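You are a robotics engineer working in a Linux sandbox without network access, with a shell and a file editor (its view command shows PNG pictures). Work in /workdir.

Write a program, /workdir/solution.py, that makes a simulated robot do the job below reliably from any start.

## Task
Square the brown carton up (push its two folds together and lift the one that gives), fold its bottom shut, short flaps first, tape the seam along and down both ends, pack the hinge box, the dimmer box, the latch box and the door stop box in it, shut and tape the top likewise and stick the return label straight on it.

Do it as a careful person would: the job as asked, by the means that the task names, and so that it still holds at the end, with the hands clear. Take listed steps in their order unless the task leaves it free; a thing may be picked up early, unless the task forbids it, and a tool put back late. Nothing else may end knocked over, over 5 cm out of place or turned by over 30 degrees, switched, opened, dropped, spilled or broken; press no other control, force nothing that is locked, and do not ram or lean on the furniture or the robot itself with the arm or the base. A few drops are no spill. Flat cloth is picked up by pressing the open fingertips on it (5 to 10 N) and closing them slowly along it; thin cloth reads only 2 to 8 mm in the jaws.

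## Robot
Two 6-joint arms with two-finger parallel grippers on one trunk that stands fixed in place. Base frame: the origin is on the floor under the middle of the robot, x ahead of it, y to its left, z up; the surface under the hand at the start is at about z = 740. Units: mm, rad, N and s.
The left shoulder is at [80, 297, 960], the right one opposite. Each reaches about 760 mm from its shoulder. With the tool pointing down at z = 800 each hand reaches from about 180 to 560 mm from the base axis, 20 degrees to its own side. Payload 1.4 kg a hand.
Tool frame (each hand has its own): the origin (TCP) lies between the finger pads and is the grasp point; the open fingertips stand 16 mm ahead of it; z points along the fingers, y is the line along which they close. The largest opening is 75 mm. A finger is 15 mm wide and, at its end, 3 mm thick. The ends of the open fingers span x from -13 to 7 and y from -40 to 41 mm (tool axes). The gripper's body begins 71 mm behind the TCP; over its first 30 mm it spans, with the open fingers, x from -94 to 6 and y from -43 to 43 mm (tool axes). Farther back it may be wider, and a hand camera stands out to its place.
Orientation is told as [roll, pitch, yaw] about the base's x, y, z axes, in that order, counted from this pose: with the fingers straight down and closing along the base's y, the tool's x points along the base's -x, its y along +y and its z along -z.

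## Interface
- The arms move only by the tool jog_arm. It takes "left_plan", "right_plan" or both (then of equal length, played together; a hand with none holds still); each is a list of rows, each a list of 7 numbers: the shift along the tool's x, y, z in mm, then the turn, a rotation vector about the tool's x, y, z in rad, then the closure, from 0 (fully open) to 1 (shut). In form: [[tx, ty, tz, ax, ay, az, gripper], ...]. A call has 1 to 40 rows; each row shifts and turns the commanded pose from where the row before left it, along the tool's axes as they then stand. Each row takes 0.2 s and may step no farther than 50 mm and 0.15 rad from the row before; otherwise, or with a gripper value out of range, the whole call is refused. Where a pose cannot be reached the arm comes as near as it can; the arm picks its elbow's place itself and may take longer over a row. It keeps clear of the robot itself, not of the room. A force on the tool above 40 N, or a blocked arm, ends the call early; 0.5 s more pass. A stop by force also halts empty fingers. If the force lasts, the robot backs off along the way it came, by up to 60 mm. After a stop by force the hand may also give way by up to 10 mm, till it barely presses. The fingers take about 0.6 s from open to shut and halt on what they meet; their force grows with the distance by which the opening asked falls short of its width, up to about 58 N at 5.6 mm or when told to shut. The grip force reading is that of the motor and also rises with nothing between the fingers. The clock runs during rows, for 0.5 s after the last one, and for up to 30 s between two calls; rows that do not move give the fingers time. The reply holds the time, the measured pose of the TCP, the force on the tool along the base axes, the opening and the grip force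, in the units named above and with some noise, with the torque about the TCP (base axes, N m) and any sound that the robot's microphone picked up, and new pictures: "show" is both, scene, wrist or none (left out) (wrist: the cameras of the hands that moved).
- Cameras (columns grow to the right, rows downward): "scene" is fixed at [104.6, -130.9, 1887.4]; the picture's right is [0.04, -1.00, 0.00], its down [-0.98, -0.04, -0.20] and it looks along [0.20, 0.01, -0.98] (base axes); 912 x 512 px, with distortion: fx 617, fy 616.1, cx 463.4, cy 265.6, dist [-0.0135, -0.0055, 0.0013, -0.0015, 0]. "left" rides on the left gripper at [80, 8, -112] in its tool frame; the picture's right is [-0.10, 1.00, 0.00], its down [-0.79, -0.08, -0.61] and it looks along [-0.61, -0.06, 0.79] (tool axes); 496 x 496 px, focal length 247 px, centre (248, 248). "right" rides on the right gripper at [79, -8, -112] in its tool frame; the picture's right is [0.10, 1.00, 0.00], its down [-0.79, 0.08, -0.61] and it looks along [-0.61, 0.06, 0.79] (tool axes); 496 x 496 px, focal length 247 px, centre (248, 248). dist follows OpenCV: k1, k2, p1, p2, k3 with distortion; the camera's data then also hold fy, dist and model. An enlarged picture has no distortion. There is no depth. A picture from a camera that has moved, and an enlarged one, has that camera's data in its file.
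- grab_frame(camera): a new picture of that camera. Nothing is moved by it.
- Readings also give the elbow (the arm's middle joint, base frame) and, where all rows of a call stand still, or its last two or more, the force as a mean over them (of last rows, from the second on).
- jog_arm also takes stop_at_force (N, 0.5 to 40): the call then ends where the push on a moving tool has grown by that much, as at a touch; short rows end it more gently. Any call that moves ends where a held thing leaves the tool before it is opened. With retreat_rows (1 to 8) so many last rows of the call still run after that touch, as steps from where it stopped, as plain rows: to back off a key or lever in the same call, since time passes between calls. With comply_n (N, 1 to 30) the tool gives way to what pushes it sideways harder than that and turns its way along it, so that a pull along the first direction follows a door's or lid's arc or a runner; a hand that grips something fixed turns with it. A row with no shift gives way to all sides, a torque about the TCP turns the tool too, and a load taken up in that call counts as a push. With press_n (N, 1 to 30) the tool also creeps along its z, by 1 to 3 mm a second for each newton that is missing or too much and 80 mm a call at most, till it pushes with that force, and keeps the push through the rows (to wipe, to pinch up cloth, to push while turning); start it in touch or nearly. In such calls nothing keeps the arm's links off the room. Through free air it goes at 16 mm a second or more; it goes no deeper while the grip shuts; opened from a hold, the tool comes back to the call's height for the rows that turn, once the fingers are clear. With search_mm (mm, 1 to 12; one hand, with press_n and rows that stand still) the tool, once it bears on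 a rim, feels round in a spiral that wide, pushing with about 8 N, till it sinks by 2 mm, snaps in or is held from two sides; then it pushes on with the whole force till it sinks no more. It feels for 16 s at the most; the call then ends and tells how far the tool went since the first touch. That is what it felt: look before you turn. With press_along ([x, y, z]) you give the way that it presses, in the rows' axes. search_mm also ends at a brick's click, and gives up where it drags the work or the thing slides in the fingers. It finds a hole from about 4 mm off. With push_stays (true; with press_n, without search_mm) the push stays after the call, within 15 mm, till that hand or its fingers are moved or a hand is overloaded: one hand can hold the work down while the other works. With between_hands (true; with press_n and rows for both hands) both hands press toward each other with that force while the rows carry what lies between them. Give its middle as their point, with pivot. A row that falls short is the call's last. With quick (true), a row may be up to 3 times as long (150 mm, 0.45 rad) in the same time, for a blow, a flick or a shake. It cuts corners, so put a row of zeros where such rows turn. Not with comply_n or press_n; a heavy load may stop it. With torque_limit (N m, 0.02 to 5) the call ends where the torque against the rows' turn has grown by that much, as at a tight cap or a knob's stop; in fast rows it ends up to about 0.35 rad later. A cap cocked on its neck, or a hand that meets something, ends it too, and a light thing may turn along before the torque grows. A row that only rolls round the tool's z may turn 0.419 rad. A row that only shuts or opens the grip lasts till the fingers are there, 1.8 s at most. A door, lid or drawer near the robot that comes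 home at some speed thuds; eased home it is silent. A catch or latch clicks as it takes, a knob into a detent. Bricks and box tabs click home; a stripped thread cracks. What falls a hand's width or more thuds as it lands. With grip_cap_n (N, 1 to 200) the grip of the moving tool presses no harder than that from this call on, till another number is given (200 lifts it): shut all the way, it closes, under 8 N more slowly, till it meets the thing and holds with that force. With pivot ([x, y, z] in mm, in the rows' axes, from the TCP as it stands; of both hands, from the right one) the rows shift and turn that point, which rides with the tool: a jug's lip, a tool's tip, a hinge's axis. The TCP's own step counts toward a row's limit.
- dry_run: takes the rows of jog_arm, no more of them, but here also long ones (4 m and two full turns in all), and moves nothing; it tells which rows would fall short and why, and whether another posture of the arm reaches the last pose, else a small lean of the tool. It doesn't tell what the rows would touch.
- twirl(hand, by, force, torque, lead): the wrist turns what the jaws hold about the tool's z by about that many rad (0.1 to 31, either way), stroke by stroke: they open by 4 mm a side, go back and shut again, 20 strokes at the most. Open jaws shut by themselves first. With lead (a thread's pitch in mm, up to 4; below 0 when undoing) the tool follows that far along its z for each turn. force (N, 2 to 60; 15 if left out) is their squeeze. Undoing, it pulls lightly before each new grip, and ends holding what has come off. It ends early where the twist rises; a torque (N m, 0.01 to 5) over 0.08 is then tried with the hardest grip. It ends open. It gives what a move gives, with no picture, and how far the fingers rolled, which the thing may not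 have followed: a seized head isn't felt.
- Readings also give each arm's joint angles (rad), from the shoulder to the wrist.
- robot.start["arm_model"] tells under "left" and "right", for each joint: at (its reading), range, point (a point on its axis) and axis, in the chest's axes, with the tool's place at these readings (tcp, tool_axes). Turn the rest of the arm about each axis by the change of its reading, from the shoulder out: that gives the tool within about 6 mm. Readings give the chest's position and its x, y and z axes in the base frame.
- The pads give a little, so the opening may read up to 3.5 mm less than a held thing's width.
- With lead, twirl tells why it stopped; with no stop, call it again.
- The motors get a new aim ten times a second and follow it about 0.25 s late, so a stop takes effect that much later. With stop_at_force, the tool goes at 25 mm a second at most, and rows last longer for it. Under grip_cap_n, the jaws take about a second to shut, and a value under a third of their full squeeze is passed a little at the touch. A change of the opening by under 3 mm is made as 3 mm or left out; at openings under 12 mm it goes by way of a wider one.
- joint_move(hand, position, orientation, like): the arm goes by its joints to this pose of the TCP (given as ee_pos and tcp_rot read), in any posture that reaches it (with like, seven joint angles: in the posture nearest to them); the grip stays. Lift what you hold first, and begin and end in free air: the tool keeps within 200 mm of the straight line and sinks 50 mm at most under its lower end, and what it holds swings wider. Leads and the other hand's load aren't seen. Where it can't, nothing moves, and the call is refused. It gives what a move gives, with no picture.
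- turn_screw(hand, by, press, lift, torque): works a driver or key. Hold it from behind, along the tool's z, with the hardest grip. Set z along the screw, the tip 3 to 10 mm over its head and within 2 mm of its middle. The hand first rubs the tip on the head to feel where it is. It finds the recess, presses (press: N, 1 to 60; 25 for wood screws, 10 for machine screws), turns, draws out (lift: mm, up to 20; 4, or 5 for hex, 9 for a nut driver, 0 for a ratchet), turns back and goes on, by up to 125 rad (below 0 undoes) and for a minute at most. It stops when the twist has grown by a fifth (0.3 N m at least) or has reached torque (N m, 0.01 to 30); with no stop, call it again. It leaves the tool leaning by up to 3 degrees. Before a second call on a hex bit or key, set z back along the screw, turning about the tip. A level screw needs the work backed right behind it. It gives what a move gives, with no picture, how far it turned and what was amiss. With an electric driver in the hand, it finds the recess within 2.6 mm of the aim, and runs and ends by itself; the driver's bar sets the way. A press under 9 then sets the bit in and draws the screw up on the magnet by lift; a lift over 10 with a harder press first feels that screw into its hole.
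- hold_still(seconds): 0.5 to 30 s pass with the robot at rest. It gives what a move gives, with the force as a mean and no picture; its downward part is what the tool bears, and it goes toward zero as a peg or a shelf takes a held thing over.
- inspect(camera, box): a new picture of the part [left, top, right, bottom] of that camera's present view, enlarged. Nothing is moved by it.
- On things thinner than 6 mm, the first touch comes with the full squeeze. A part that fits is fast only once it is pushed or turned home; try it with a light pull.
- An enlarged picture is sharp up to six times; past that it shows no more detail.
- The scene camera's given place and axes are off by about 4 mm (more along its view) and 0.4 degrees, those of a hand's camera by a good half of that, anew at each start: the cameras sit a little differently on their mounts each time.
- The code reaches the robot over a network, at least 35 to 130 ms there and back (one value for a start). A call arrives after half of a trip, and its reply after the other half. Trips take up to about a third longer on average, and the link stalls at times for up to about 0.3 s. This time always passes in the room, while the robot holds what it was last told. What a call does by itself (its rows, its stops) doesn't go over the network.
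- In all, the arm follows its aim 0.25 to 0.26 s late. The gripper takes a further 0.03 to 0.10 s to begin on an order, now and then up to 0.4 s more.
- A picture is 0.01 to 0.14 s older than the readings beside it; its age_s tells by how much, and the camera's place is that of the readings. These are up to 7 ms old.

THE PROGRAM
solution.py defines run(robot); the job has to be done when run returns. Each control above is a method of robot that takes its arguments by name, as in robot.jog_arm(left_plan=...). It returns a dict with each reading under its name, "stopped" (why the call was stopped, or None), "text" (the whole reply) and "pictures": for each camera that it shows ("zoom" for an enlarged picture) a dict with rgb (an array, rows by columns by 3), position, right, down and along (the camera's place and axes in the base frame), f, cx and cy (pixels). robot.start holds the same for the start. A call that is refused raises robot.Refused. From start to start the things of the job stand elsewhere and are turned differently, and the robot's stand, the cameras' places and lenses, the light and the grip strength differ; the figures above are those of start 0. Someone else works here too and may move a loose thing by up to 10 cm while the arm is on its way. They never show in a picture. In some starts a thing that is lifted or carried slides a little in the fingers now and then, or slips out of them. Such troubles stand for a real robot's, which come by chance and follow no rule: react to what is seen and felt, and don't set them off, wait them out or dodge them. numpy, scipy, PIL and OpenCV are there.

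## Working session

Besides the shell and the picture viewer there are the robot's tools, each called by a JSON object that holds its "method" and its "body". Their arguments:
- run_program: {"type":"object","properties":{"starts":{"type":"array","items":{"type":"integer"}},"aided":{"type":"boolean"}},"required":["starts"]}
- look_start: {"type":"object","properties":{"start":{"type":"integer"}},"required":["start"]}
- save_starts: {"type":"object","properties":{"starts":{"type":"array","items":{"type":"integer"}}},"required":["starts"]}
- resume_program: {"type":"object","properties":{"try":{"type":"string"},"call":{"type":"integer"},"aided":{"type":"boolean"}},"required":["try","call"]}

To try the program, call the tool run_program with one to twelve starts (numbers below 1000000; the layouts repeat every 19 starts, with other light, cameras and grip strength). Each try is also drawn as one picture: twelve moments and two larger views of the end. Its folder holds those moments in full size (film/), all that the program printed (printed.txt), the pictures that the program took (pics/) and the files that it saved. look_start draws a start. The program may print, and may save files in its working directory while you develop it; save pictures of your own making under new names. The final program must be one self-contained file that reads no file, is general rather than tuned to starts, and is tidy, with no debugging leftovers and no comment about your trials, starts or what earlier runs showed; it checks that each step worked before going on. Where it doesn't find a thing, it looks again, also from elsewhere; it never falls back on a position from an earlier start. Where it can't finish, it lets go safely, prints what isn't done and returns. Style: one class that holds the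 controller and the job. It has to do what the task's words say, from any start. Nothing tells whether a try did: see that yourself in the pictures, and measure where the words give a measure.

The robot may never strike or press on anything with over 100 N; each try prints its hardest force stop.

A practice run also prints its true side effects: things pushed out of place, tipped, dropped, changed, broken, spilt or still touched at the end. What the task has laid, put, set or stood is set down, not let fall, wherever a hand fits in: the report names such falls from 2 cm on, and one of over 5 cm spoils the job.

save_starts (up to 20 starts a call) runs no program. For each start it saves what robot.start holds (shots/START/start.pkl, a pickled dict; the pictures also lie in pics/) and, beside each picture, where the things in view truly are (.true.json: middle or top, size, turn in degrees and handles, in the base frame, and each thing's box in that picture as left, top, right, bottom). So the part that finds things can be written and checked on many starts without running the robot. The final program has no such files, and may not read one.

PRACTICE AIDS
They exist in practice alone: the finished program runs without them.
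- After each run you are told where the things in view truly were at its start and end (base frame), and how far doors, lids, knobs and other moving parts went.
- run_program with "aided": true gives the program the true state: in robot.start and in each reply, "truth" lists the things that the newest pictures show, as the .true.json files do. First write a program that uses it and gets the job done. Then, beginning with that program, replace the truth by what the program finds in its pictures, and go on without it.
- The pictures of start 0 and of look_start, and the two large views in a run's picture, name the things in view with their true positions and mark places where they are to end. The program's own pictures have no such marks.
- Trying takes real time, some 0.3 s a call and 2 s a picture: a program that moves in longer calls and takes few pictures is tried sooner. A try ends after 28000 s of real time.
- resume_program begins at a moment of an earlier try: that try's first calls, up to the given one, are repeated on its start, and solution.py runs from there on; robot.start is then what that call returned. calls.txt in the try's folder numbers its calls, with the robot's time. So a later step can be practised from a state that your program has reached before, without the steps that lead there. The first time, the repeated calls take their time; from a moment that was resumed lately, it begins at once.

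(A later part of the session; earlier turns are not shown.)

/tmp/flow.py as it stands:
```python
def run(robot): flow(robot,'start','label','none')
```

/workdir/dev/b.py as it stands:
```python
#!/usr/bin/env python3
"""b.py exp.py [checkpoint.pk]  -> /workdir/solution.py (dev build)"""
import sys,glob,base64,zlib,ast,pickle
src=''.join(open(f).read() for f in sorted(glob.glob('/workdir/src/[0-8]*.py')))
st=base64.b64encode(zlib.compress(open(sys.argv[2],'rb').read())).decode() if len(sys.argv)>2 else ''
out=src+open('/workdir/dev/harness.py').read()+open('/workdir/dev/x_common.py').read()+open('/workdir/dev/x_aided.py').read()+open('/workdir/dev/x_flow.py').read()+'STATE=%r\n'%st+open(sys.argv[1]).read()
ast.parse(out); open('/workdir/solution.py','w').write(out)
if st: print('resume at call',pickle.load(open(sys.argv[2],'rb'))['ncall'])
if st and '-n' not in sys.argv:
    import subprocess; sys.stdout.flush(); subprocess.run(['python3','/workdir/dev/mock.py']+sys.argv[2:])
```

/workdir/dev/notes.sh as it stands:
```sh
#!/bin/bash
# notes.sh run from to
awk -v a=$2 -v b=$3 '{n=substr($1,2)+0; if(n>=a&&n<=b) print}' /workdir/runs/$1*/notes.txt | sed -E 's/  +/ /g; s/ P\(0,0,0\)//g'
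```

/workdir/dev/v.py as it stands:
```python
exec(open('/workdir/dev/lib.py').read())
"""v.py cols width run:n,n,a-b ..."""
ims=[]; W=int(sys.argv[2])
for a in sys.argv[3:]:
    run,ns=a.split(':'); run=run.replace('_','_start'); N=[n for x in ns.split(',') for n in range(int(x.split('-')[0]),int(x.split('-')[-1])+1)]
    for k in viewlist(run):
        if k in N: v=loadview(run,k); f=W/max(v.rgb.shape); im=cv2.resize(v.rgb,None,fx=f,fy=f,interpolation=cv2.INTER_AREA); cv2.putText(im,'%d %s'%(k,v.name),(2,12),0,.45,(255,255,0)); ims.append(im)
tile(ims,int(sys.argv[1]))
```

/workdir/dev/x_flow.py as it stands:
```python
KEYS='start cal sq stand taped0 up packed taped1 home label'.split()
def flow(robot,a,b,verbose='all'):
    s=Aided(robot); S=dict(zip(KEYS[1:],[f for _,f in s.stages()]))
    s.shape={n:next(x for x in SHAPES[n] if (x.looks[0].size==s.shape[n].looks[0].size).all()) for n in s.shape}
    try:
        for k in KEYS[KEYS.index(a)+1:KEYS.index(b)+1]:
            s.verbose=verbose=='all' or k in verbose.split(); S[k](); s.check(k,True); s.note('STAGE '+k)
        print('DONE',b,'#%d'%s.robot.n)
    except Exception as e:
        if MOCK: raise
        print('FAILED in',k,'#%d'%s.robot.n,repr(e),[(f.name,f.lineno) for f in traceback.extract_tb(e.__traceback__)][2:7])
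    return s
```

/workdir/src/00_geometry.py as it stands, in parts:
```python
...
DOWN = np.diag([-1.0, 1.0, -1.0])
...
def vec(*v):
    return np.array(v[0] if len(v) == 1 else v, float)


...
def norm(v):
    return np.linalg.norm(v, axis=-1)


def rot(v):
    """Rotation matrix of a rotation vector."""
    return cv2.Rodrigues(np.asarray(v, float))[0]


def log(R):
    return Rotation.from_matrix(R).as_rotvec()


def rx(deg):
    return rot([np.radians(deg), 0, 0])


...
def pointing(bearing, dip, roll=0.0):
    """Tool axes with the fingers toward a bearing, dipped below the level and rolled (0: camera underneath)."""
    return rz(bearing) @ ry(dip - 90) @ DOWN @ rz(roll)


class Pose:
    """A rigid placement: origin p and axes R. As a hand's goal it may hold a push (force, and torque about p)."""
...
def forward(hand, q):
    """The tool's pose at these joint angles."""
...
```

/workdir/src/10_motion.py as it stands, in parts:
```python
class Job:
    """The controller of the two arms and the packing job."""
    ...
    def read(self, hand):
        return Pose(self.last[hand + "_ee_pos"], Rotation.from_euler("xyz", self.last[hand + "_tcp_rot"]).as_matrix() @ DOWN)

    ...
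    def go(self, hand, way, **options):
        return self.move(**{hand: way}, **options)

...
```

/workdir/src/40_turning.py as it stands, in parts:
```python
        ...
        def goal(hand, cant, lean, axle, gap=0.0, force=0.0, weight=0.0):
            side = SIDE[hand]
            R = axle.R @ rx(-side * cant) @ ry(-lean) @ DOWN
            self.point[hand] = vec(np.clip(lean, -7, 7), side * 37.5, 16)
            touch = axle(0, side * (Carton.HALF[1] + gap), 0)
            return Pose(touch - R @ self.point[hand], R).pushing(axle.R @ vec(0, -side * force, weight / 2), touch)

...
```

```bash
cd /workdir && dev/notes.sh 083_start15 340 401 | cut -c1-200; grep -n -iE "out of reach|fell short|stopped|blocked|clear of|itself" runs/083_start15/log.txt | cut -c1-330 | head -20; cat src/40_turning.py
```

```text
#340 carton 0 [489. -17.9 60.6 89.9] 79.5 |l e(-11,10,0) w75 |r e(1,-1,-1) w75
#340 carton 0 [488.8 -17.9 60.8 90. ] 59.4 |l e(-11,10,0) w75 |r e(1,-1,-1) w75
#340 carton #340 (489,-18,61) sq89 sc59 err(-6,8,-1,1) (90,90,90,90) (0,0,-1,1)
#345 tint [92.3 83.7 89.2 86.8 83.3 86. 79.3 88.4 84.8 nan nan nan] |l e(-18,12,-8) w75 |r e(-1,-3,-1) w75
#345 tint [ 8.1 16.9 30.1 36.7] |l e(-18,12,-8) w75 |r e(-1,-3,-1) w75
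#345 tint [96.7 99.3 92.8 87.9] |l e(-18,12,-8) w75 |r e(-1,-3,-1) w75
#345 STAGE taped0 |l e(-18,12,-8) w75 |r e(-1,-3,-1) w75 Bbf=90 fbf=90 lbf=90 lw=88 rbf=90 (455,-92,876) -29.0
#351 carton 0 [490.3 -18.8 60.6 89.9] 80.2 |l e(-13,9,0) w75 |r e(0,0,2) w75
#351 carton #351 (490,-19,61) sq89 sc80 err(-6,7,-1,1) (90,90,90,90) (0,0,-1,1)
#356 carton 0 [493.2 -20.8 59.5 89.8] 72.2 |l e(-24,14,-20) w75 |r e(-2,0,2) w75
#356 carton #356 (493,-21,60) sq89 sc72 err(-6,3,-2,1) (90,90,90,90) (0,0,-1,1)
#361 clamp 0 |l e(-22,13,-18) w75 |r e(1,0,-3) w75
#362 clamp 4 |l e(-5,3,0) P(4,-1,4) w75 |r e(-10,6,-1) P(-4,2,0) w75
#363 clamp 9 |l e(-2,1,3) P(8,-4,4) w75 |r e(-9,8,1) P(-7,4,0) w75
#364 topple 915.9 |l e(2,-3,3) P(8,-4,4) w75 |r e(-4,4,-1) P(-7,3,1) w75
#365 topple 932.8 |l e(2,-3,2) P(8,-4,3) w75 |r e(-4,3,-2) P(-6,3,1) w75
#366 topple 949.6 |l e(4,-2,-1) P(8,-4,3) w75 |r e(-3,2,-1) P(-6,2,1) w75
#367 topple 969.7 |l e(7,-5,3) P(8,-4,4) w75 |r e(0,0,4) P(-6,2,2) w75
#368 topple 969.7 |l e(5,-8,5) P(8,-5,3) w75 |r e(2,1,6) P(-5,3,1) w75
#369 topple 969.7 |l e(4,-6,4) P(7,-5,2) w75 |r e(1,1,0) P(-5,4,1) w75
#370 topple 969.7 |l e(1,-4,3) P(6,-6,1) w75 |r e(-1,4,3) P(-4,4,1) w75
#371 topple 969.7 |l e(-1,-2,2) P(6,-7,1) w75 |r e(-1,4,1) P(-3,5,1) w75
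#372 topple 969.7 |l e(-2,-2,1) P(5,-7,0) w75 |r e(-1,4,1) P(-2,4,1) w75
#373 topple 969.7 |l e(-8,-1,-2) P(4,-7,0) w75 |r e(0,7,4) P(-1,5,1) w75
#374 topple 959.7 |l e(-5,1,0) P(5,-7,-1) w75 |r e(-3,6,4) P(-2,5,1) w75
#375 topple 953.7 |l e(-4,4,-4) P(5,-7,-2) w75 |r e(-7,8,2) P(-2,5,0) w75
#376 topple 943.6 |l e(-5,3,-4) P(5,-7,-1) w75 |r e(-5,7,3) P(-2,5,0) w75
#377 topple 929.5 |l e(-5,3,-3) P(6,-7,0) w75 |r e(-4,8,3) P(-1,5,0) w75
#378 topple 914.1 |l e(-3,3,-2) P(6,-7,0) w75 |r e(-5,9,4) P(-2,5,0) w75
#379 topple 898.8 |l e(-3,3,-1) P(6,-7,0) w75 |r e(-5,9,3) P(-2,5,0) w75
#380 topple 890.5 |l e(0,3,3) P(6,-7,0) w75 |r e(-3,8,3) P(-2,5,0) w75
#386 carton 0 [496.4 100. 17.5 90.1] 78.5 |l e(-12,12,12) w75 |r e(0,1,-1) w75
#386 carton 0 [474. 9.7 57.9 89.9] -17.8 |l e(-12,12,12) w75 |r e(0,1,-1) w75
#386 carton #386 (496,100,17) sq90 sc-17 err(-9,0,-1,-1) (0,-1,1,0) (90,90,90,90)
#390 carton 0 [495.2 99.9 17.6 90.2] 78.1 |l e(-12,12,12) w75 |r e(0,0,1) w40
#390 carton #390 (495,100,18) sq90 sc78 err(-10,0,-1,-1) (0,-1,1,0) (90,90,90,90)
#393 poised |l e(-12,12,12) w75 |r e(1,2,5) w2
#401 carton 0 [463.1 72.4 19.1 90.2] 68.2 |l e(-16,13,5) w75 |r e(-1,0,0) w74
#401 carton 0 [502.4 88.1 21.8 90.1] 35.3 |l e(-16,13,5) w75 |r e(-1,0,0) w74
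#401 carton #401 (463,72,19) sq90 sc35 err(-8,0,0,-1) (0,-2,-1,0) (90,90,90,90)
#401 STAGE up |l e(-16,13,5) w75 |r e(-1,0,0) w74 lbf=89 lw=88 (552,106,792) -70.0
230:#230 jog_arm {'right_plan': 7} | time: 319.7 left_ee_pos: [416.8, 32.7, 963.5] left_tcp_rot: [0.016, -0.841, -0.585] left_force: [0.2, 0.1, 3.0] left_ft_torque: [-0.05, -0.06, 0.01] left_grip_width: 46.5 left_grasp_force: 0.7 left_joint angles: [0.667, 0.126, 0.0, 1.948, 0.23, 1.648, 0.054] left_elbow: [102.0, 267.1, 1221.9]
246:#246 jog_arm {'right_plan': 7} | time: 335.5 left_ee_pos: [414.1, 32.0, 961.4] left_tcp_rot: [0.012, -0.85, -0.588] left_force: [0.1, 1.5, 1.9] left_ft_torque: [-0.09, -0.11, 0.06] left_grip_width: 46.5 left_grasp_force: 0.3 left_joint angles: [0.67, 0.115, 0.0, 1.972, 0.206, 1.644, 0.054] left_elbow: [98.8, 269.1, 1221.8] r

    # ---- turning the carton

    def stand_up(self, spot, height):
        """Take the lying carton by the near flap of its roof and rock it over its far edge onto its far end."""
        carton = self.carton
        foot = vec(-Carton.HALF[0], 0, -height)
        reach = vec(Carton.WIDTH * (sin(carton.square) - 0.5), 0, Carton.LONG + 68) - foot
        poise = np.degrees(np.arctan2(reach[2], reach[0]))
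        start = Pose(carton.flap(2)(0, 0, 68), carton.spot.R)
        end = spot @ Pose((foot[0], -Carton.WIDTH / 2 * cos(carton.square), 0))

        def pose(turn, roll, dip, steep, tilt):
            rise = ry(tilt - 90) @ reach
            place = start.toward(end @ Pose((max(rise[0], 0), 0, 0)), np.clip((tilt - 15) / (poise - 15), 0, 1))
            R = place.R @ ry(np.clip(tilt + 8, dip, steep)) @ pointing(turn, 0, roll)
            bearing = np.interp(tilt, (poise - 22, poise - 10, poise - 3, poise + 2, 80, 90), (0, -11, -11, 8, 8, 0))
            return Pose(np.r_[place.p[:2], TABLE + rise[2] - bearing if tilt else start.p[2]], R).ahead(-7)

        def way(*option):
            return [pose(*option, 0).ahead(-45)] + [pose(*option, t) for t in (0, 25, 42, poise, 75, 90)]

        hand, loose = "right", max(poise + 6, 58)
        options = [(turn, roll, dip, steep) for dip, steep, turn, roll in product((24, 30, 36), (60, 52), (0, 15, -15, 30), (90, -90))]
        option = self.choose(hand, way, options, self.blocks("carton"), 34, enough=8, what="standing the carton up")
        self.approach_carton(**{hand: (way(*option)[0], 40)})
        standing = Carton(spot, height, carton.square, carton.upper, carton.lower)
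        self.guesses = [standing]
        self.go(hand, pose(*option, 0), speed=60, rest=1)
        self.pinch(hand)
        self.go(hand, [pose(*option, t) for t in np.linspace(5, loose, 12)], speed=80)
        self.note("poised")
        self.go(hand, [pose(*option, t) for t in np.linspace(loose, 80, 4)], speed=70, grip=1 - 15 / 75)
        self.go(hand, [pose(*option, t) for t in (85, 90)], speed=50, grip=1 - 24 / 75, rest=2)
        self.go(hand, [pose(*option, 90), pose(*option[:3], 48, 90).ahead(-20) + 28 * UP], speed=60, grip=0.4)
        self.carton, self.guesses = standing, [carton]

    def topple(self, spot):
        """Lift the carton by its near upper corners between two fingertips, so that it swings over, and lay it on its far wall."""
        point = vec(-62, 0, 27)
        reach = point - (Carton.HALF[0], 0, -Carton.ON_FLAPS)
        arc = [spot @ Pose(ry(tilt) @ reach - (Carton.ON_FLAPS, 0, 0)) for tilt in (50, 58, 66, 74, 81, 87, 90)]
        first = self.carton.pose @ Pose(point)
        high = Pose(np.r_[first.p[:2], arc[0].p[2] + 10], first.R)

        def goal(hand, cant, lean, axle, gap=0.0, force=0.0, weight=0.0):
            side = SIDE[hand]
            R = axle.R @ rx(-side * cant) @ ry(-lean) @ DOWN
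            self.point[hand] = vec(np.clip(lean, -7, 7), side * 37.5, 16)
            touch = axle(0, side * (Carton.HALF[1] + gap), 0)
            return Pose(touch - R @ self.point[hand], R).pushing(axle.R @ vec(0, -side * force, weight / 2), touch)

        def style(hand, leans, *places):
            return vec(self.choose(hand, lambda *o: [goal(hand, *o, *place) for place in places], product((42, 52), leans),
                                   self.blocks("carton"), 75, enough=10, what="the carton's ends"))

        styles = {h: (style(h, (25, 10, 40, -10, 55, 70), (first + 45 * UP, 15), (first,), (high,)),
                      style(h, (25, 10, -10), (arc[0] + 10 * UP,), (arc[-1],))) for h in HANDS}

        def both(t, *place):
            return {h: goal(h, *(1 - t) * styles[h][0] + t * styles[h][1], *place) for h in HANDS}

        self.approach_carton(**{h: (pose, 75) for h, pose in both(0, first + 45 * UP, 15).items()})
        lying = Carton(spot, None, 90, self.carton.lower[[0, 1, 3, 2]], self.carton.upper[[0, 1, 3, 2]])
        self.guesses = [lying, lying.moved(spot.toward(self.carton.spot, 0.7))]
        self.settle(within=1.5, **both(0, first, 10))
        for force in (0, 4, 9):
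            self.firm(**both(0, first, -1, force), free={"left": first.R[:, 1]}, cap=4)
            self.note("clamp", force)
        self.on_track("left", "right")
        for t, axle in ([(0, first.toward(high, t)) for t in (0.2, 0.45, 0.7, 1)]
                        + [(t, high.toward(arc[0] + 10 * UP, t)) for t in np.linspace(0, 1, 7)[1:]] + [(1, axle) for axle in arc]):
            weight = np.interp(axle.p[2], (arc[0].p[2] - 5, high.p[2]), (1.3, 2.5))
            self.firm(**both(t, axle, -1, 9, weight), free={"left": axle.R[:, 1]}, cap=4)
            self.note("topple", axle.p[2])
            self.on_track("left", "right", within=25)
        self.ease()
        self.move(**{h: [both(1, arc[-1], 18)[h], both(1, arc[-1] + 50 * UP, 18)[h]] for h in HANDS}, speed=60)
        self.carton, self.guesses = lying, [self.carton]
```

```bash
cd /workdir && grep -l joint_move dev/*.py runs/*/calls.txt 2>/dev/null | head; grep -h "joint_move" runs/*/log.txt 2>/dev/null | head -3 | cut -c1-900; sed -n 230p runs/083_start15/log.txt | cut -c1-1500; sed -n 229p runs/083_start15/log.txt | cut -c1-400; grep -n "jog_arm" runs/083_start15/log.txt | sed -n '/^22[0-9]/p' | cut -c1-260; cat dev/f.sh; ls dev
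```

```text
#230 jog_arm {'right_plan': 7} | time: 319.7 left_ee_pos: [416.8, 32.7, 963.5] left_tcp_rot: [0.016, -0.841, -0.585] left_force: [0.2, 0.1, 3.0] left_ft_torque: [-0.05, -0.06, 0.01] left_grip_width: 46.5 left_grasp_force: 0.7 left_joint angles: [0.667, 0.126, 0.0, 1.948, 0.23, 1.648, 0.054] left_elbow: [102.0, 267.1, 1221.9] right_ee_pos: [420.4, -347.0, 835.0] right_tcp_rot: [0.051, 0.312, -2.127] right_force: [0.7, -0.1, 0.1] right_ft_torque: [-0.01, 0.03, 0.0] right_grip_width: 0.0 right_grasp_force: 41.7 right_joint angles: [-0.38, 0.382, 0.0, 2.075, 0.576, 1.274, 1.772] right_elbow: [169.9, -344.2, 1205.1] right joints allow a turn about the tool's z of: [0.175, -4.014] chest position: [-0.1, -0.3, 960.1] chest axes: [[1.0, 0.0, 0.0], [0.0, 1.0, 0.0], [0.0, 0.0, 1.0]] stopped in row 6 (right hand): the held thing left the tool; the commanded pose is now the measured one
#229 jog_arm {'right_plan': 7, 'grip_cap_n': 200} | time: 317.7 left_ee_pos: [398.4, 43.2, 940.6] left_tcp_rot: [0.021, -0.728, -0.6] left_force: [-1.6, 2.8, 17.9] left_mean force: [-1.48, 2.76, 18.06] left_ft_torque: [-0.17, 0.03, 0.01] left_grip_width: 46.2 left_grasp_force: 0.0 left_joint angles: [0.67, 0.14, 0.0, 1.962, 0.316, 1.637, 0.052] left_elbow: [104.1, 264.9, 1220.9] right_ee_pos: [415
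220:#220 jog_arm {'right_plan': 7} | time: 306.6 left_ee_pos: [398.5, 43.4, 940.5] left_tcp_rot: [0.023, -0.728, -0.602] left_force: [-2.3, 2.5, 18.5] left_ft_torque: [-0.23, -0.01, -0.02] left_grip_width: 46.2 left_grasp_force: 0.0 left_joint angles: [0.67, 0
222:#222 jog_arm {'right_plan': 17} | time: 311.1 left_ee_pos: [398.4, 43.2, 940.5] left_tcp_rot: [0.021, -0.728, -0.6] left_force: [-1.1, 3.1, 18.6] left_ft_torque: [-0.25, -0.01, -0.03] left_grip_width: 46.2 left_grasp_force: 0.1 left_joint angles: [0.67, 0.
226:#226 jog_arm {'right_plan': 4} | time: 312.9 left_ee_pos: [398.4, 43.3, 940.5] left_tcp_rot: [0.021, -0.728, -0.6] left_force: [-1.6, 3.3, 18.4] left_ft_torque: [-0.21, 0.0, -0.02] left_grip_width: 46.2 left_grasp_force: 0.1 left_joint angles: [0.67, 0.14,
227:#227 jog_arm {'right_plan': 2} | time: 313.8 left_ee_pos: [398.4, 43.3, 940.5] left_tcp_rot: [0.021, -0.728, -0.6] left_force: [-3.3, 3.2, 17.6] left_ft_torque: [-0.19, 0.04, 0.0] left_grip_width: 46.2 left_grasp_force: 0.1 left_joint angles: [0.67, 0.14, 
228:#228 jog_arm {'right_plan': 5} | time: 315.4 left_ee_pos: [398.4, 43.3, 940.5] left_tcp_rot: [0.021, -0.728, -0.6] left_force: [-0.9, 2.7, 18.5] left_ft_torque: [-0.16, 0.04, -0.04] left_grip_width: 46.2 left_grasp_force: 0.1 left_joint angles: [0.67, 0.14
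229:#229 jog_arm {'right_plan': 7, 'grip_cap_n': 200} | time: 317.7 left_ee_pos: [398.4, 43.2, 940.6] left_tcp_rot: [0.021, -0.728, -0.6] left_force: [-1.6, 2.8, 17.9] left_mean force: [-1.48, 2.76, 18.06] left_ft_torque: [-0.17, 0.03, 0.01] left_grip_width: 4
#!/bin/bash
# f.sh run from to [verbose steps] [-n]
echo "def run(robot): flow(robot,'$2','$3','${4:-all}')" > /tmp/flow.py
if [ $2 = start ]; then python3 /workdir/dev/b.py /tmp/flow.py; else
python3 /workdir/dev/b.py /tmp/flow.py /workdir/runs/$1*/ck_$2.pk $5 | grep -v '^# '; fi
b.py
b.sh
ba.py
ba2.py
ba3.py
banked_079.py
base.py
call.sh
clean.py
e1.py
e10.py
e11.py
e12.py
e13.py
e14.py
e15.py
e16.py
e17.py
e18.py
e2.py
e3.py
e4.py
e5.py
e6.py
e7.py
e8.py
e9.py
ed.py
f.sh
ft.py
harness.py
ke.py
kin.py
lib.py
m2.sh
mock.py
mockall.py
mont.py
near.py
near2.py
notes.sh
plan.py
reg2.py
reg_all.py
reg_carton.py
shc.py
tools.py
v.py
x_aided.py
x_common.py
x_flow.py
```

```bash
cd /workdir && head -c 700 runs/083_start15/k.txt; echo; cat dev/lib.py | head -40; cat dev/x_common.py | head -120
```

```text
[1, "left", [-0.8838957947100681, 0.049481185832518815, 1.7147157553671548, 1.3719459889089944, 1.583056028011621, -0.881965201741962], [-0.8834471451385459, 0.05005479962437365, 1.7142901886404593, 1.3724394279997219, 1.5838301217514505, -0.8815204811077209], [0.2, 0.1, -0.7], [0.0, 0.0, -0.02]]
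[1, "right", [0.8339428322462248, 0.4296352600683213, 1.300472389821179, 1.4109467310704067, 1.5743614708036922, 0.8329448727387145], [0.8354801012087795, 0.42582814614023246, 1.3099672876515647, 1.4024319867482369, 1.5744943341156104, 0.8324738788675894], [0.1, -0.5, -0.2], [0.02, 0.01, -0.04]]
[2, "left", [-0.7497432464832856, -0.37689335486684866, 1.9320167915595279, 1.2575894167681063, 1.2786653
import glob,sys,json
exec(''.join(open(f).read() for f in sorted(glob.glob('/workdir/src/[0-8]*.py')))+open('/workdir/dev/harness.py').read())
def loadview(run,n):
    v=View.__new__(View); v.__dict__.update(dec(pickle.load(open(f'/workdir/runs/{run}/v{n:03d}.pk','rb')))); v.rgb=cv2.imread(f'/workdir/runs/{run}/v{n:03d}.png')[...,::-1].copy(); return v
def loadtruth(run,n): return {t['name'].replace('brown carton ',''):t for t in pickle.load(open(f'/workdir/runs/{run}/t{n:03d}.pk','rb')) or []}
def viewlist(run): return sorted(int(f.split('/v')[-1][:-3]) for f in glob.glob(f'/workdir/runs/{run}/v[0-9]*.pk'))
def loadjob(run,ck):
    j=Job.__new__(Job); j.__dict__.update(dec(pickle.load(open(f'/workdir/runs/{run}/ck_{ck}.pk','rb')))); return j
def alltruth(s):
    T={}
    for c in ('scene','left','right'):
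        for t in json.load(open(f'/workdir/shots/{s%19}/pics/000_{c}.true.json'))['things']: T[t['name'].replace('brown carton ','')]=t
    return T
def poly(im,v,Pts,col=(0,255,255),closed=True,k=1):
    Pts=vec(Pts)
    if closed: Pts=np.vstack([Pts,Pts[:1]])
    for a,b in zip(Pts[:-1],Pts[1:]):
        Q=a+(b-a)*np.linspace(0,1,12)[:,None]; Q=Q[(Q-v.pose.p)@v.pose.R[:,2]>10]
        if len(Q)>1: cv2.polylines(im,[np.round((v.project(Q)*k-.5)*16).astype(np.int32)],False,col,1,cv2.LINE_AA,4)
def rect(v,o,ex,ey,xr,yr,sc,grid=None):
    X,Y=np.meshgrid(np.arange(xr[0],xr[1],1/sc),np.arange(yr[1],yr[0],-1/sc))
    im=v.sample(v.project(vec(o)+X[...,None]*vec(ex)+Y[...,None]*vec(ey)),v.rgb)
    if grid:
        g=im.copy()
        for x in range(int(np.ceil(xr[0]/grid)*grid),int(xr[1]),grid):
            u=int((x-xr[0])*sc); cv2.line(g,(u,0),(u,g.shape[0]),(0,255,255),1); cv2.putText(im,str(x),(u+2,12),0,.35,(255,255,0),1)
        for y in range(int(np.ceil(yr[0]/grid)*grid),int(yr[1]),grid):
            w=int((yr[1]-y)*sc); cv2.line(g,(0,w),(g.shape[1],w),(0,255,255),1); cv2.putText(im,str(y),(2,w-2),0,.35,(255,255,0),1)
        im=cv2.addWeighted(im,.75,g,.25,0)
    return im
def save(im,f='/tmp/m.png'): Image.fromarray(im).save(f)
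def tile(ims,cols,w=None):
    if w: ims=[cv2.resize(i,(w,int(i.shape[0]*w/i.shape[1])),interpolation=cv2.INTER_AREA) for i in ims]
    h=max(i.shape[0] for i in ims);w=max(i.shape[1] for i in ims)
    ims=[np.pad(i,((0,h-i.shape[0]),(0,w-i.shape[1]),(0,0))) for i in ims]; ims+=[ims[0]*0]*(-len(ims)%cols)
    save(np.vstack([np.hstack(ims[i:i+cols]) for i in range(0,len(ims),cols)]))
exec(open('/workdir/dev/x_common.py').read())
def draw(im,v,parts,col=(0,255,255),k=1):
    e=edge_points(parts); P_=np.einsum("nij,nj->ni", vec([b.pose.R for b in parts])[e[0]], e[1]) + vec([b.pose.p for b in parts])[e[0]]
    for u in v.project(P_[v.outline(parts,e,3)[0]]): cv2.circle(im,tuple(np.int32((u*k-.5)*16).tolist()),24,col,-1,cv2.LINE_AA,4)
def flat_frame(T):
    ins=T['inside']; C=rz(ins['yaw']+90); return Pose(vec(*ins['top'][:2],740)+C@vec(44.5,0,0),C)
def tip(P,R): return Pose(P,R).ahead(-16)
def front_frame(T):
    c=T['brown carton']; return Pose(vec(*c['centre'][:2],740),rz(c['yaw']+90))
def gun_frame(T):
    g=T['red tape gun']; return Pose(g['centre'],rz(g['yaw']))@Pose((141,-44,0))
def lookat(s,h,cam,at,up=(0,0,1)):
    z=unit(vec(at)-vec(cam)); R=axes(z,y=-vec(up)); return Pose(cam,R)@s.mount[h].inv()
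def gunR(psi,phi):
    d=vec(cos(psi),sin(psi),0); z=vec(0,0,1)
    u=-z*cos(phi)-d*sin(phi); v=-d*cos(phi)+z*sin(phi)
    return np.column_stack([u,v,np.cross(u,v)])
def clamp(h,K,pitch,gap=0,f=0,t=30):
    s=SIDE[h]; e=vec(cos(pitch),0,-sin(pitch)); n=vec(0,-s,0)
    R=axes(n*cos(t)+e*sin(t),x=n); c=-n*(123.4+gap)
    return (K@Pose(c-R@vec(7,0,16),R)).pushing(K.R@n*f,K(c))
def true_things(s):
    T=s.T()
    for n,t in T.items():
        if n.endswith('box') or n in('red tape gun',): s.things[n]=[Block(Pose(t['centre'],rz(t['yaw'])),t['size'])]
    if 'return label' in T:
        t=T['return label']; s.things['feeder']=[Block(Pose(t['centre'],rz(t['yaw']+90))@Pose((15,0,-37)),(145,120,76))]
    s.things['card']=[Block(Pose((675,42,873),ry(25)),(10,420,300))]
def true_carton(T):
    g=lambda n:vec(T[n]['centre'])
    return Carton(front_frame(T)@Pose((0,-87*cos(T['left wall']['now']),1.75+87*sin(T['left wall']['now'])),ry(-90)),T['left wall']['now'])
import itertools
def standing(s):
    T={}
    for cam in ('scene','left','right'):
        s.look(cam); T.update(s.T())
        if all(k in T for k in ('left wall','right wall','brown carton','back wall')): break
    g=lambda n:vec(T[n]['centre'])
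    if 'left wall' in T and 'right wall' in T: y=g('left wall')-g('right wall'); c=(g('left wall')+g('right wall'))/2; yaw=wrap(heading(y)-90,180)
    else: c=(g('brown carton')+g('back wall'))/2; yaw=wrap(T['brown carton']['yaw']+90,180)
    sq=T['left wall']['now'] if 'left wall' in T else 180-T['back wall']['now']
    s.carton.pose=Pose(c,rz(yaw)); s.carton.square=sq; return s.carton
def tool(h,yaw,pitch,lean,spin):
    k=SIDE[h]; return rz(-k*yaw)@ry(-pitch)@rx(-k*lean)@DOWN@rz(k*spin)
def true_gun(s):
    for cam in ('scene','right','left'):
        s.look(cam)
        if 'red tape gun' in s.T() and not MOCK: s.gun=gun_frame(s.T()); P('gun',s.gun.p,s.gun.yaw()); break
    s.things.pop('red tape gun',None); s.things['gun']=Gun.blocks(s.gun)
def watch(s,h,at,cams,avoid=None):
    def mk(c,a):
        z=unit(vec(at)-vec(c)); return [Pose(c,axes(z,x=(0,0,1))@rz(a))@s.mount[h].inv()]
    o=s.choose(h,mk,product(cams,range(0,360,20)),s.blocks(),75,avoid,enough=10,what='watch'); s.travel(h,mk(*o)[0],75)
```

```bash
cd /workdir && cat > /tmp/a.py <<'EOF'
exec(open('/workdir/dev/lib.py').read())
K=[json.loads(l) for l in open('runs/083_start15/k.txt')]
K=[k for k in K if k[1]=='left']
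np.set_printoptions(precision=1,suppress=True)
for k in K:
    if k[0] in (229,230,231,232,233,245,246,247,248,249):
        s,r=forward('left',vec(k[2])),forward('left',vec(k[3]))
        print(k[0],'sent',s.p,'read',r.p,np.degrees(log(r.R@s.R.T)),k[4])
F=[k for k in K if k[0]>320 and norm(vec(k[4]))<4]
def res(x):
    E=Pose(x[:3],rot(x[3:]/57.3)); c=vec(400,40,950)
    out=[]
    for k in F:
        s,r=forward('left',vec(k[2])),forward('left',vec(k[3]))
        out+=list(E(s.p-c)+c-r.p)+list(200*log(E.R@s.R@r.R.T))
    return out
x=least_squares(res,np.zeros(6),loss='soft_l1',f_scale=3); print(x.x,np.median(abs(x.fun)))
EOF
python3 /tmp/a.py
```

```text
231 sent [330.9  89.8 860.8] read [394.6  43.9 937.4] [-13.2 -18.    0.6] [3.4, 0.0, 18.9]
247 sent [330.9  89.8 860.8] read [391.9  43.8 936. ] [-13.4 -17.6   0.2] [3.4, -1.7, 20.3]
[-20.7  12.4 -23.    3.2   6.5  -0.6] 0.8906656126520909
```

```bash
cd /workdir && cat dev/b.py | head -40 && cat > /tmp/flow.py <<'EOF'
def run(robot):
    j=Job(robot)
    def fitE(tag):
        F=[]
        for p,R in (((330,250,1020),DOWN),((420,100,950),pointing(-30,60)),((330,400,1000),pointing(30,70,30)),((450,250,1050),pointing(0,50,-30)),((350,250,980),DOWN),((420,100,950),pointing(-30,60))):
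            j.go('left',Pose(p,R),rest=2); F.append((j.sent['left'],j.read('left')))
        def res(x):
            E=Pose(x[:3],rot(x[3:]/57.3)); c=vec(400,200,980); out=[]
            for s,r in F: out+=list(E(s.p-c)+c-r.p)+list(200*log(E.R@s.R@r.R.T))
            return out
        print(tag,np.round(least_squares(res,np.zeros(6)).x,2))
    j.go('right',Pose((300,-250,1000),DOWN))
    fitE('before')
    for d,a in (((0,0,0),0),((15,-10,20),6),((1,0,1),0.3)):
        B=Pose(j.sent['left'].p+d,rx(a)@j.sent['left'].R); t=j.last['time']
        j.last=robot.joint_move(hand='left',position=B.p.tolist(),orientation=Rotation.from_matrix(B.R@DOWN).as_euler('xyz').tolist(),like=j.last['left_joint angles'])
        print(j.last['text'][-200:], j.last['time']-t, np.round(j.read('left').p-B.p,1),np.round(np.degrees(log(j.read('left').R@B.R.T)),1))
        j.sent['left']=j.goal['left']=B
        fitE('after')
EOF
python3 dev/b.py /tmp/flow.py
```

```text
#!/usr/bin/env python3
"""b.py exp.py [checkpoint.pk]  -> /workdir/solution.py (dev build)"""
import sys,glob,base64,zlib,ast,pickle
src=''.join(open(f).read() for f in sorted(glob.glob('/workdir/src/[0-8]*.py')))
st=base64.b64encode(zlib.compress(open(sys.argv[2],'rb').read())).decode() if len(sys.argv)>2 else ''
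out=src+open('/workdir/dev/harness.py').read()+open('/workdir/dev/x_common.py').read()+open('/workdir/dev/x_aided.py').read()+open('/workdir/dev/x_flow.py').read()+'STATE=%r\n'%st+open(sys.argv[1]).read()
ast.parse(out); open('/workdir/solution.py','w').write(out)
if st: print('resume at call',pickle.load(open(sys.argv[2],'rb'))['ncall'])
if st and '-n' not in sys.argv:
    import subprocess; sys.stdout.flush(); subprocess.run(['python3','/workdir/dev/mock.py']+sys.argv[2:])
```

{"method": "run_program", "body": {"starts": [15], "aided": true}}

```text
start 15: the program ran to its end; ended at 65 s after 28 calls; force stops 0; side effects: none; picture: runs/084_start15/film.png
truly, at the start (base frame, mm): brown carton middle [506.0, 145.0, 742.0], turned -90.0 degrees; hinge box middle [397.0, 365.0, 754.0], turned -91.0 degrees; brown carton inside top [461.0, 145.0, 828.0], turned -90.0 degrees; dimmer box middle [484.0, 365.0, 759.0], turned -92.0 degrees; latch box middle [571.0, 364.0, 756.0], turned -88.0 degrees; door stop box middle [715.0, 397.0, 757.0], turned 93.0 degrees; return label middle [604.0, -381.0, 815.0], turned -90.0 degrees; brown carton back bottom flap middle [411.0, -25.0, 752.0], turned to 0.0 degrees (shut 90.0, open 0.0); brown carton front bottom flap middle [412.0, 145.0, 742.0], turned to 0.0 degrees (shut 90.0, open 0.0); brown carton back wall middle [505.0, -25.0, 752.0], turned to 178.0 degrees (shut 90.0, open 0.0); brown carton left bottom flap middle [416.0, 180.0, 749.0], turned to 0.0 degrees (shut 90.0, open 0.0); brown carton left wall middle [506.0, 180.0, 749.0], turned to 2.0 degrees (shut 90.0, open 0.0); brown carton back top flap middle [599.0, -26.0, 752.0], turned to 0.0 degrees (shut 90.0, open 0.0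); red tape gun middle [523.0, -246.0, 769.0], turned 2.0 degrees; brown carton front top flap middle [600.0, 144.0, 742.0], turned to 0.0 degrees (shut 90.0, open 0.0); brown carton left top flap middle [596.0, 179.0, 749.0], turned to 0.0 degrees (shut 90.0, open 0.0)
truly, at the end (base frame, mm): brown carton middle [506.0, 145.0, 742.0], turned -90.0 degrees; hinge box middle [397.0, 365.0, 754.0], turned -91.0 degrees; brown carton inside top [461.0, 145.0, 828.0], turned -90.0 degrees; dimmer box middle [484.0, 365.0, 759.0], turned -92.0 degrees; latch box middle [571.0, 364.0, 756.0], turned -88.0 degrees; door stop box middle [715.0, 397.0, 757.0], turned 93.0 degrees; return label middle [604.0, -381.0, 815.0], turned -90.0 degrees; brown carton front bottom flap middle [412.0, 145.0, 742.0], turned to 0.0 degrees (shut 90.0, open 0.0); brown carton left bottom flap middle [416.0, 180.0, 749.0], turned to 0.0 degrees (shut 90.0, open 0.0); brown carton left wall middle [506.0, 180.0, 749.0], turned to 2.0 degrees (shut 90.0, open 0.0); brown carton back bottom flap middle [411.0, -25.0, 752.0], turned to 0.0 degrees (shut 90.0, open 0.0); brown carton back wall middle [505.0, -25.0, 752.0], turned to 178.0 degrees (shut 90.0, open 0.0); brown carton right wall middle [505.0, -61.0, 745.0], turned to 2.0 degrees (shut 90.0, open 0.0); brown carton front top flap middle [600.0, 144.0, 742.0], turned to 0.0 degrees (shut 90.0, open 0.0); brown carton left top flap middle [596.0, 179.0, 749.0], turned to 0.0 degrees (shut 90.0, open 0.0); brown carton back top flap middle [599.0, -26.0, 752.0], turned to 0.0 degrees (shut 90.0, open 0.0)
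truly, parts that move: brown carton back bottom flap turns from 90 (shut) to 0 (open) degrees: 0 at the start, 0 to 0 on the way, 0 at the end; brown carton front bottom flap turns from 90 (shut) to 0 (open) degrees: 0 at the start, 0 to 0 on the way, 0 at the end; brown carton back wall turns from 90 (shut) to 0 (open) degrees: 178 at the start, 178 to 178 on the way, 178 at the end; brown carton left bottom flap turns from 90 (shut) to 0 (open) degrees: 0 at the start, 0 to 0 on the way, 0 at the end; brown carton left wall turns from 90 (shut) to 0 (open) degrees: 2 at the start, 2 to 2 on the way, 2 at the end; brown carton back top flap turns from 90 (shut) to 0 (open) degrees: 0 at the start, 0 to 0 on the way, 0 at the end; brown carton front top flap turns from 90 (shut) to 0 (open) degrees: 0 at the start, 0 to 0 on the way, 0 at the end; brown carton left top flap turns from 90 (shut) to 0 (open) degrees: 0 at the start, 0 to 0 on the way, 0 at the end
before [ 0.6 -1.5  0.9 -0.2 -0.2  0. ]
ht_joint angles: [0.169, 0.068, 0.0, 1.684, 1.391, 1.576, 0.171]
right_elbow: [97.0, -294.1, 1222.8]
chest position: [-0.1, -0.3, 960.1]
chest axes: [[1.0, 0.0, 0.0], [0.0, 1.0, 0.0], [0.0, 0.0, 1.0]] 0.7000000000000028 [ 0.  -0.4  1.6] [-0.  -0.4  0.1]
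after [ 0.  -0.5  0.8 -0.1 -0.1  0.2]
ht_joint angles: [0.169, 0.068, 0.0, 1.686, 1.391, 1.576, 0.171]
right_elbow: [97.0, -294.1, 1222.8]
chest position: [-0.1, -0.3, 960.1]
chest axes: [[1.0, 0.0, 0.0], [0.0, 1.0, 0.0], [0.0, 0.0, 1.0]] 0.8999999999999986 [-0.9  0.7  0.5] [-0.4  0.2 -0. ]
after [ 0.   0.3 -0.3 -0.1  0.   0.1]
ht_joint angles: [0.169, 0.068, 0.0, 1.684, 1.391, 1.576, 0.171]
right_elbow: [97.0, -294.1, 1222.8]
chest position: [-0.1, -0.3, 960.1]
chest axes: [[1.0, 0.0, 0.0], [0.0, 1.0, 0.0], [0.0, 0.0, 1.0]] 0.7000000000000028 [-0.1  0.4  1.6] [-0.4 -0.2  0.3]
after [ 0.3  0.2  0.5 -0.2 -0.1  0.1]
```

```bash
cd /workdir && sed -n 300,311p runs/083_start17/calls.txt | cut -c1-100; python3 dev/v.py 3 500 083_17:303-310
```

```text
300 423.0 s grab_frame
301 425.1 s jog_arm
302 431.3 s jog_arm
303 431.4 s inspect
304 431.5 s inspect
305 431.6 s inspect
306 433.8 s jog_arm
307 435.9 s jog_arm
308 435.9 s inspect
309 436.1 s inspect
310 436.2 s inspect
311 440.5 s jog_arm
```

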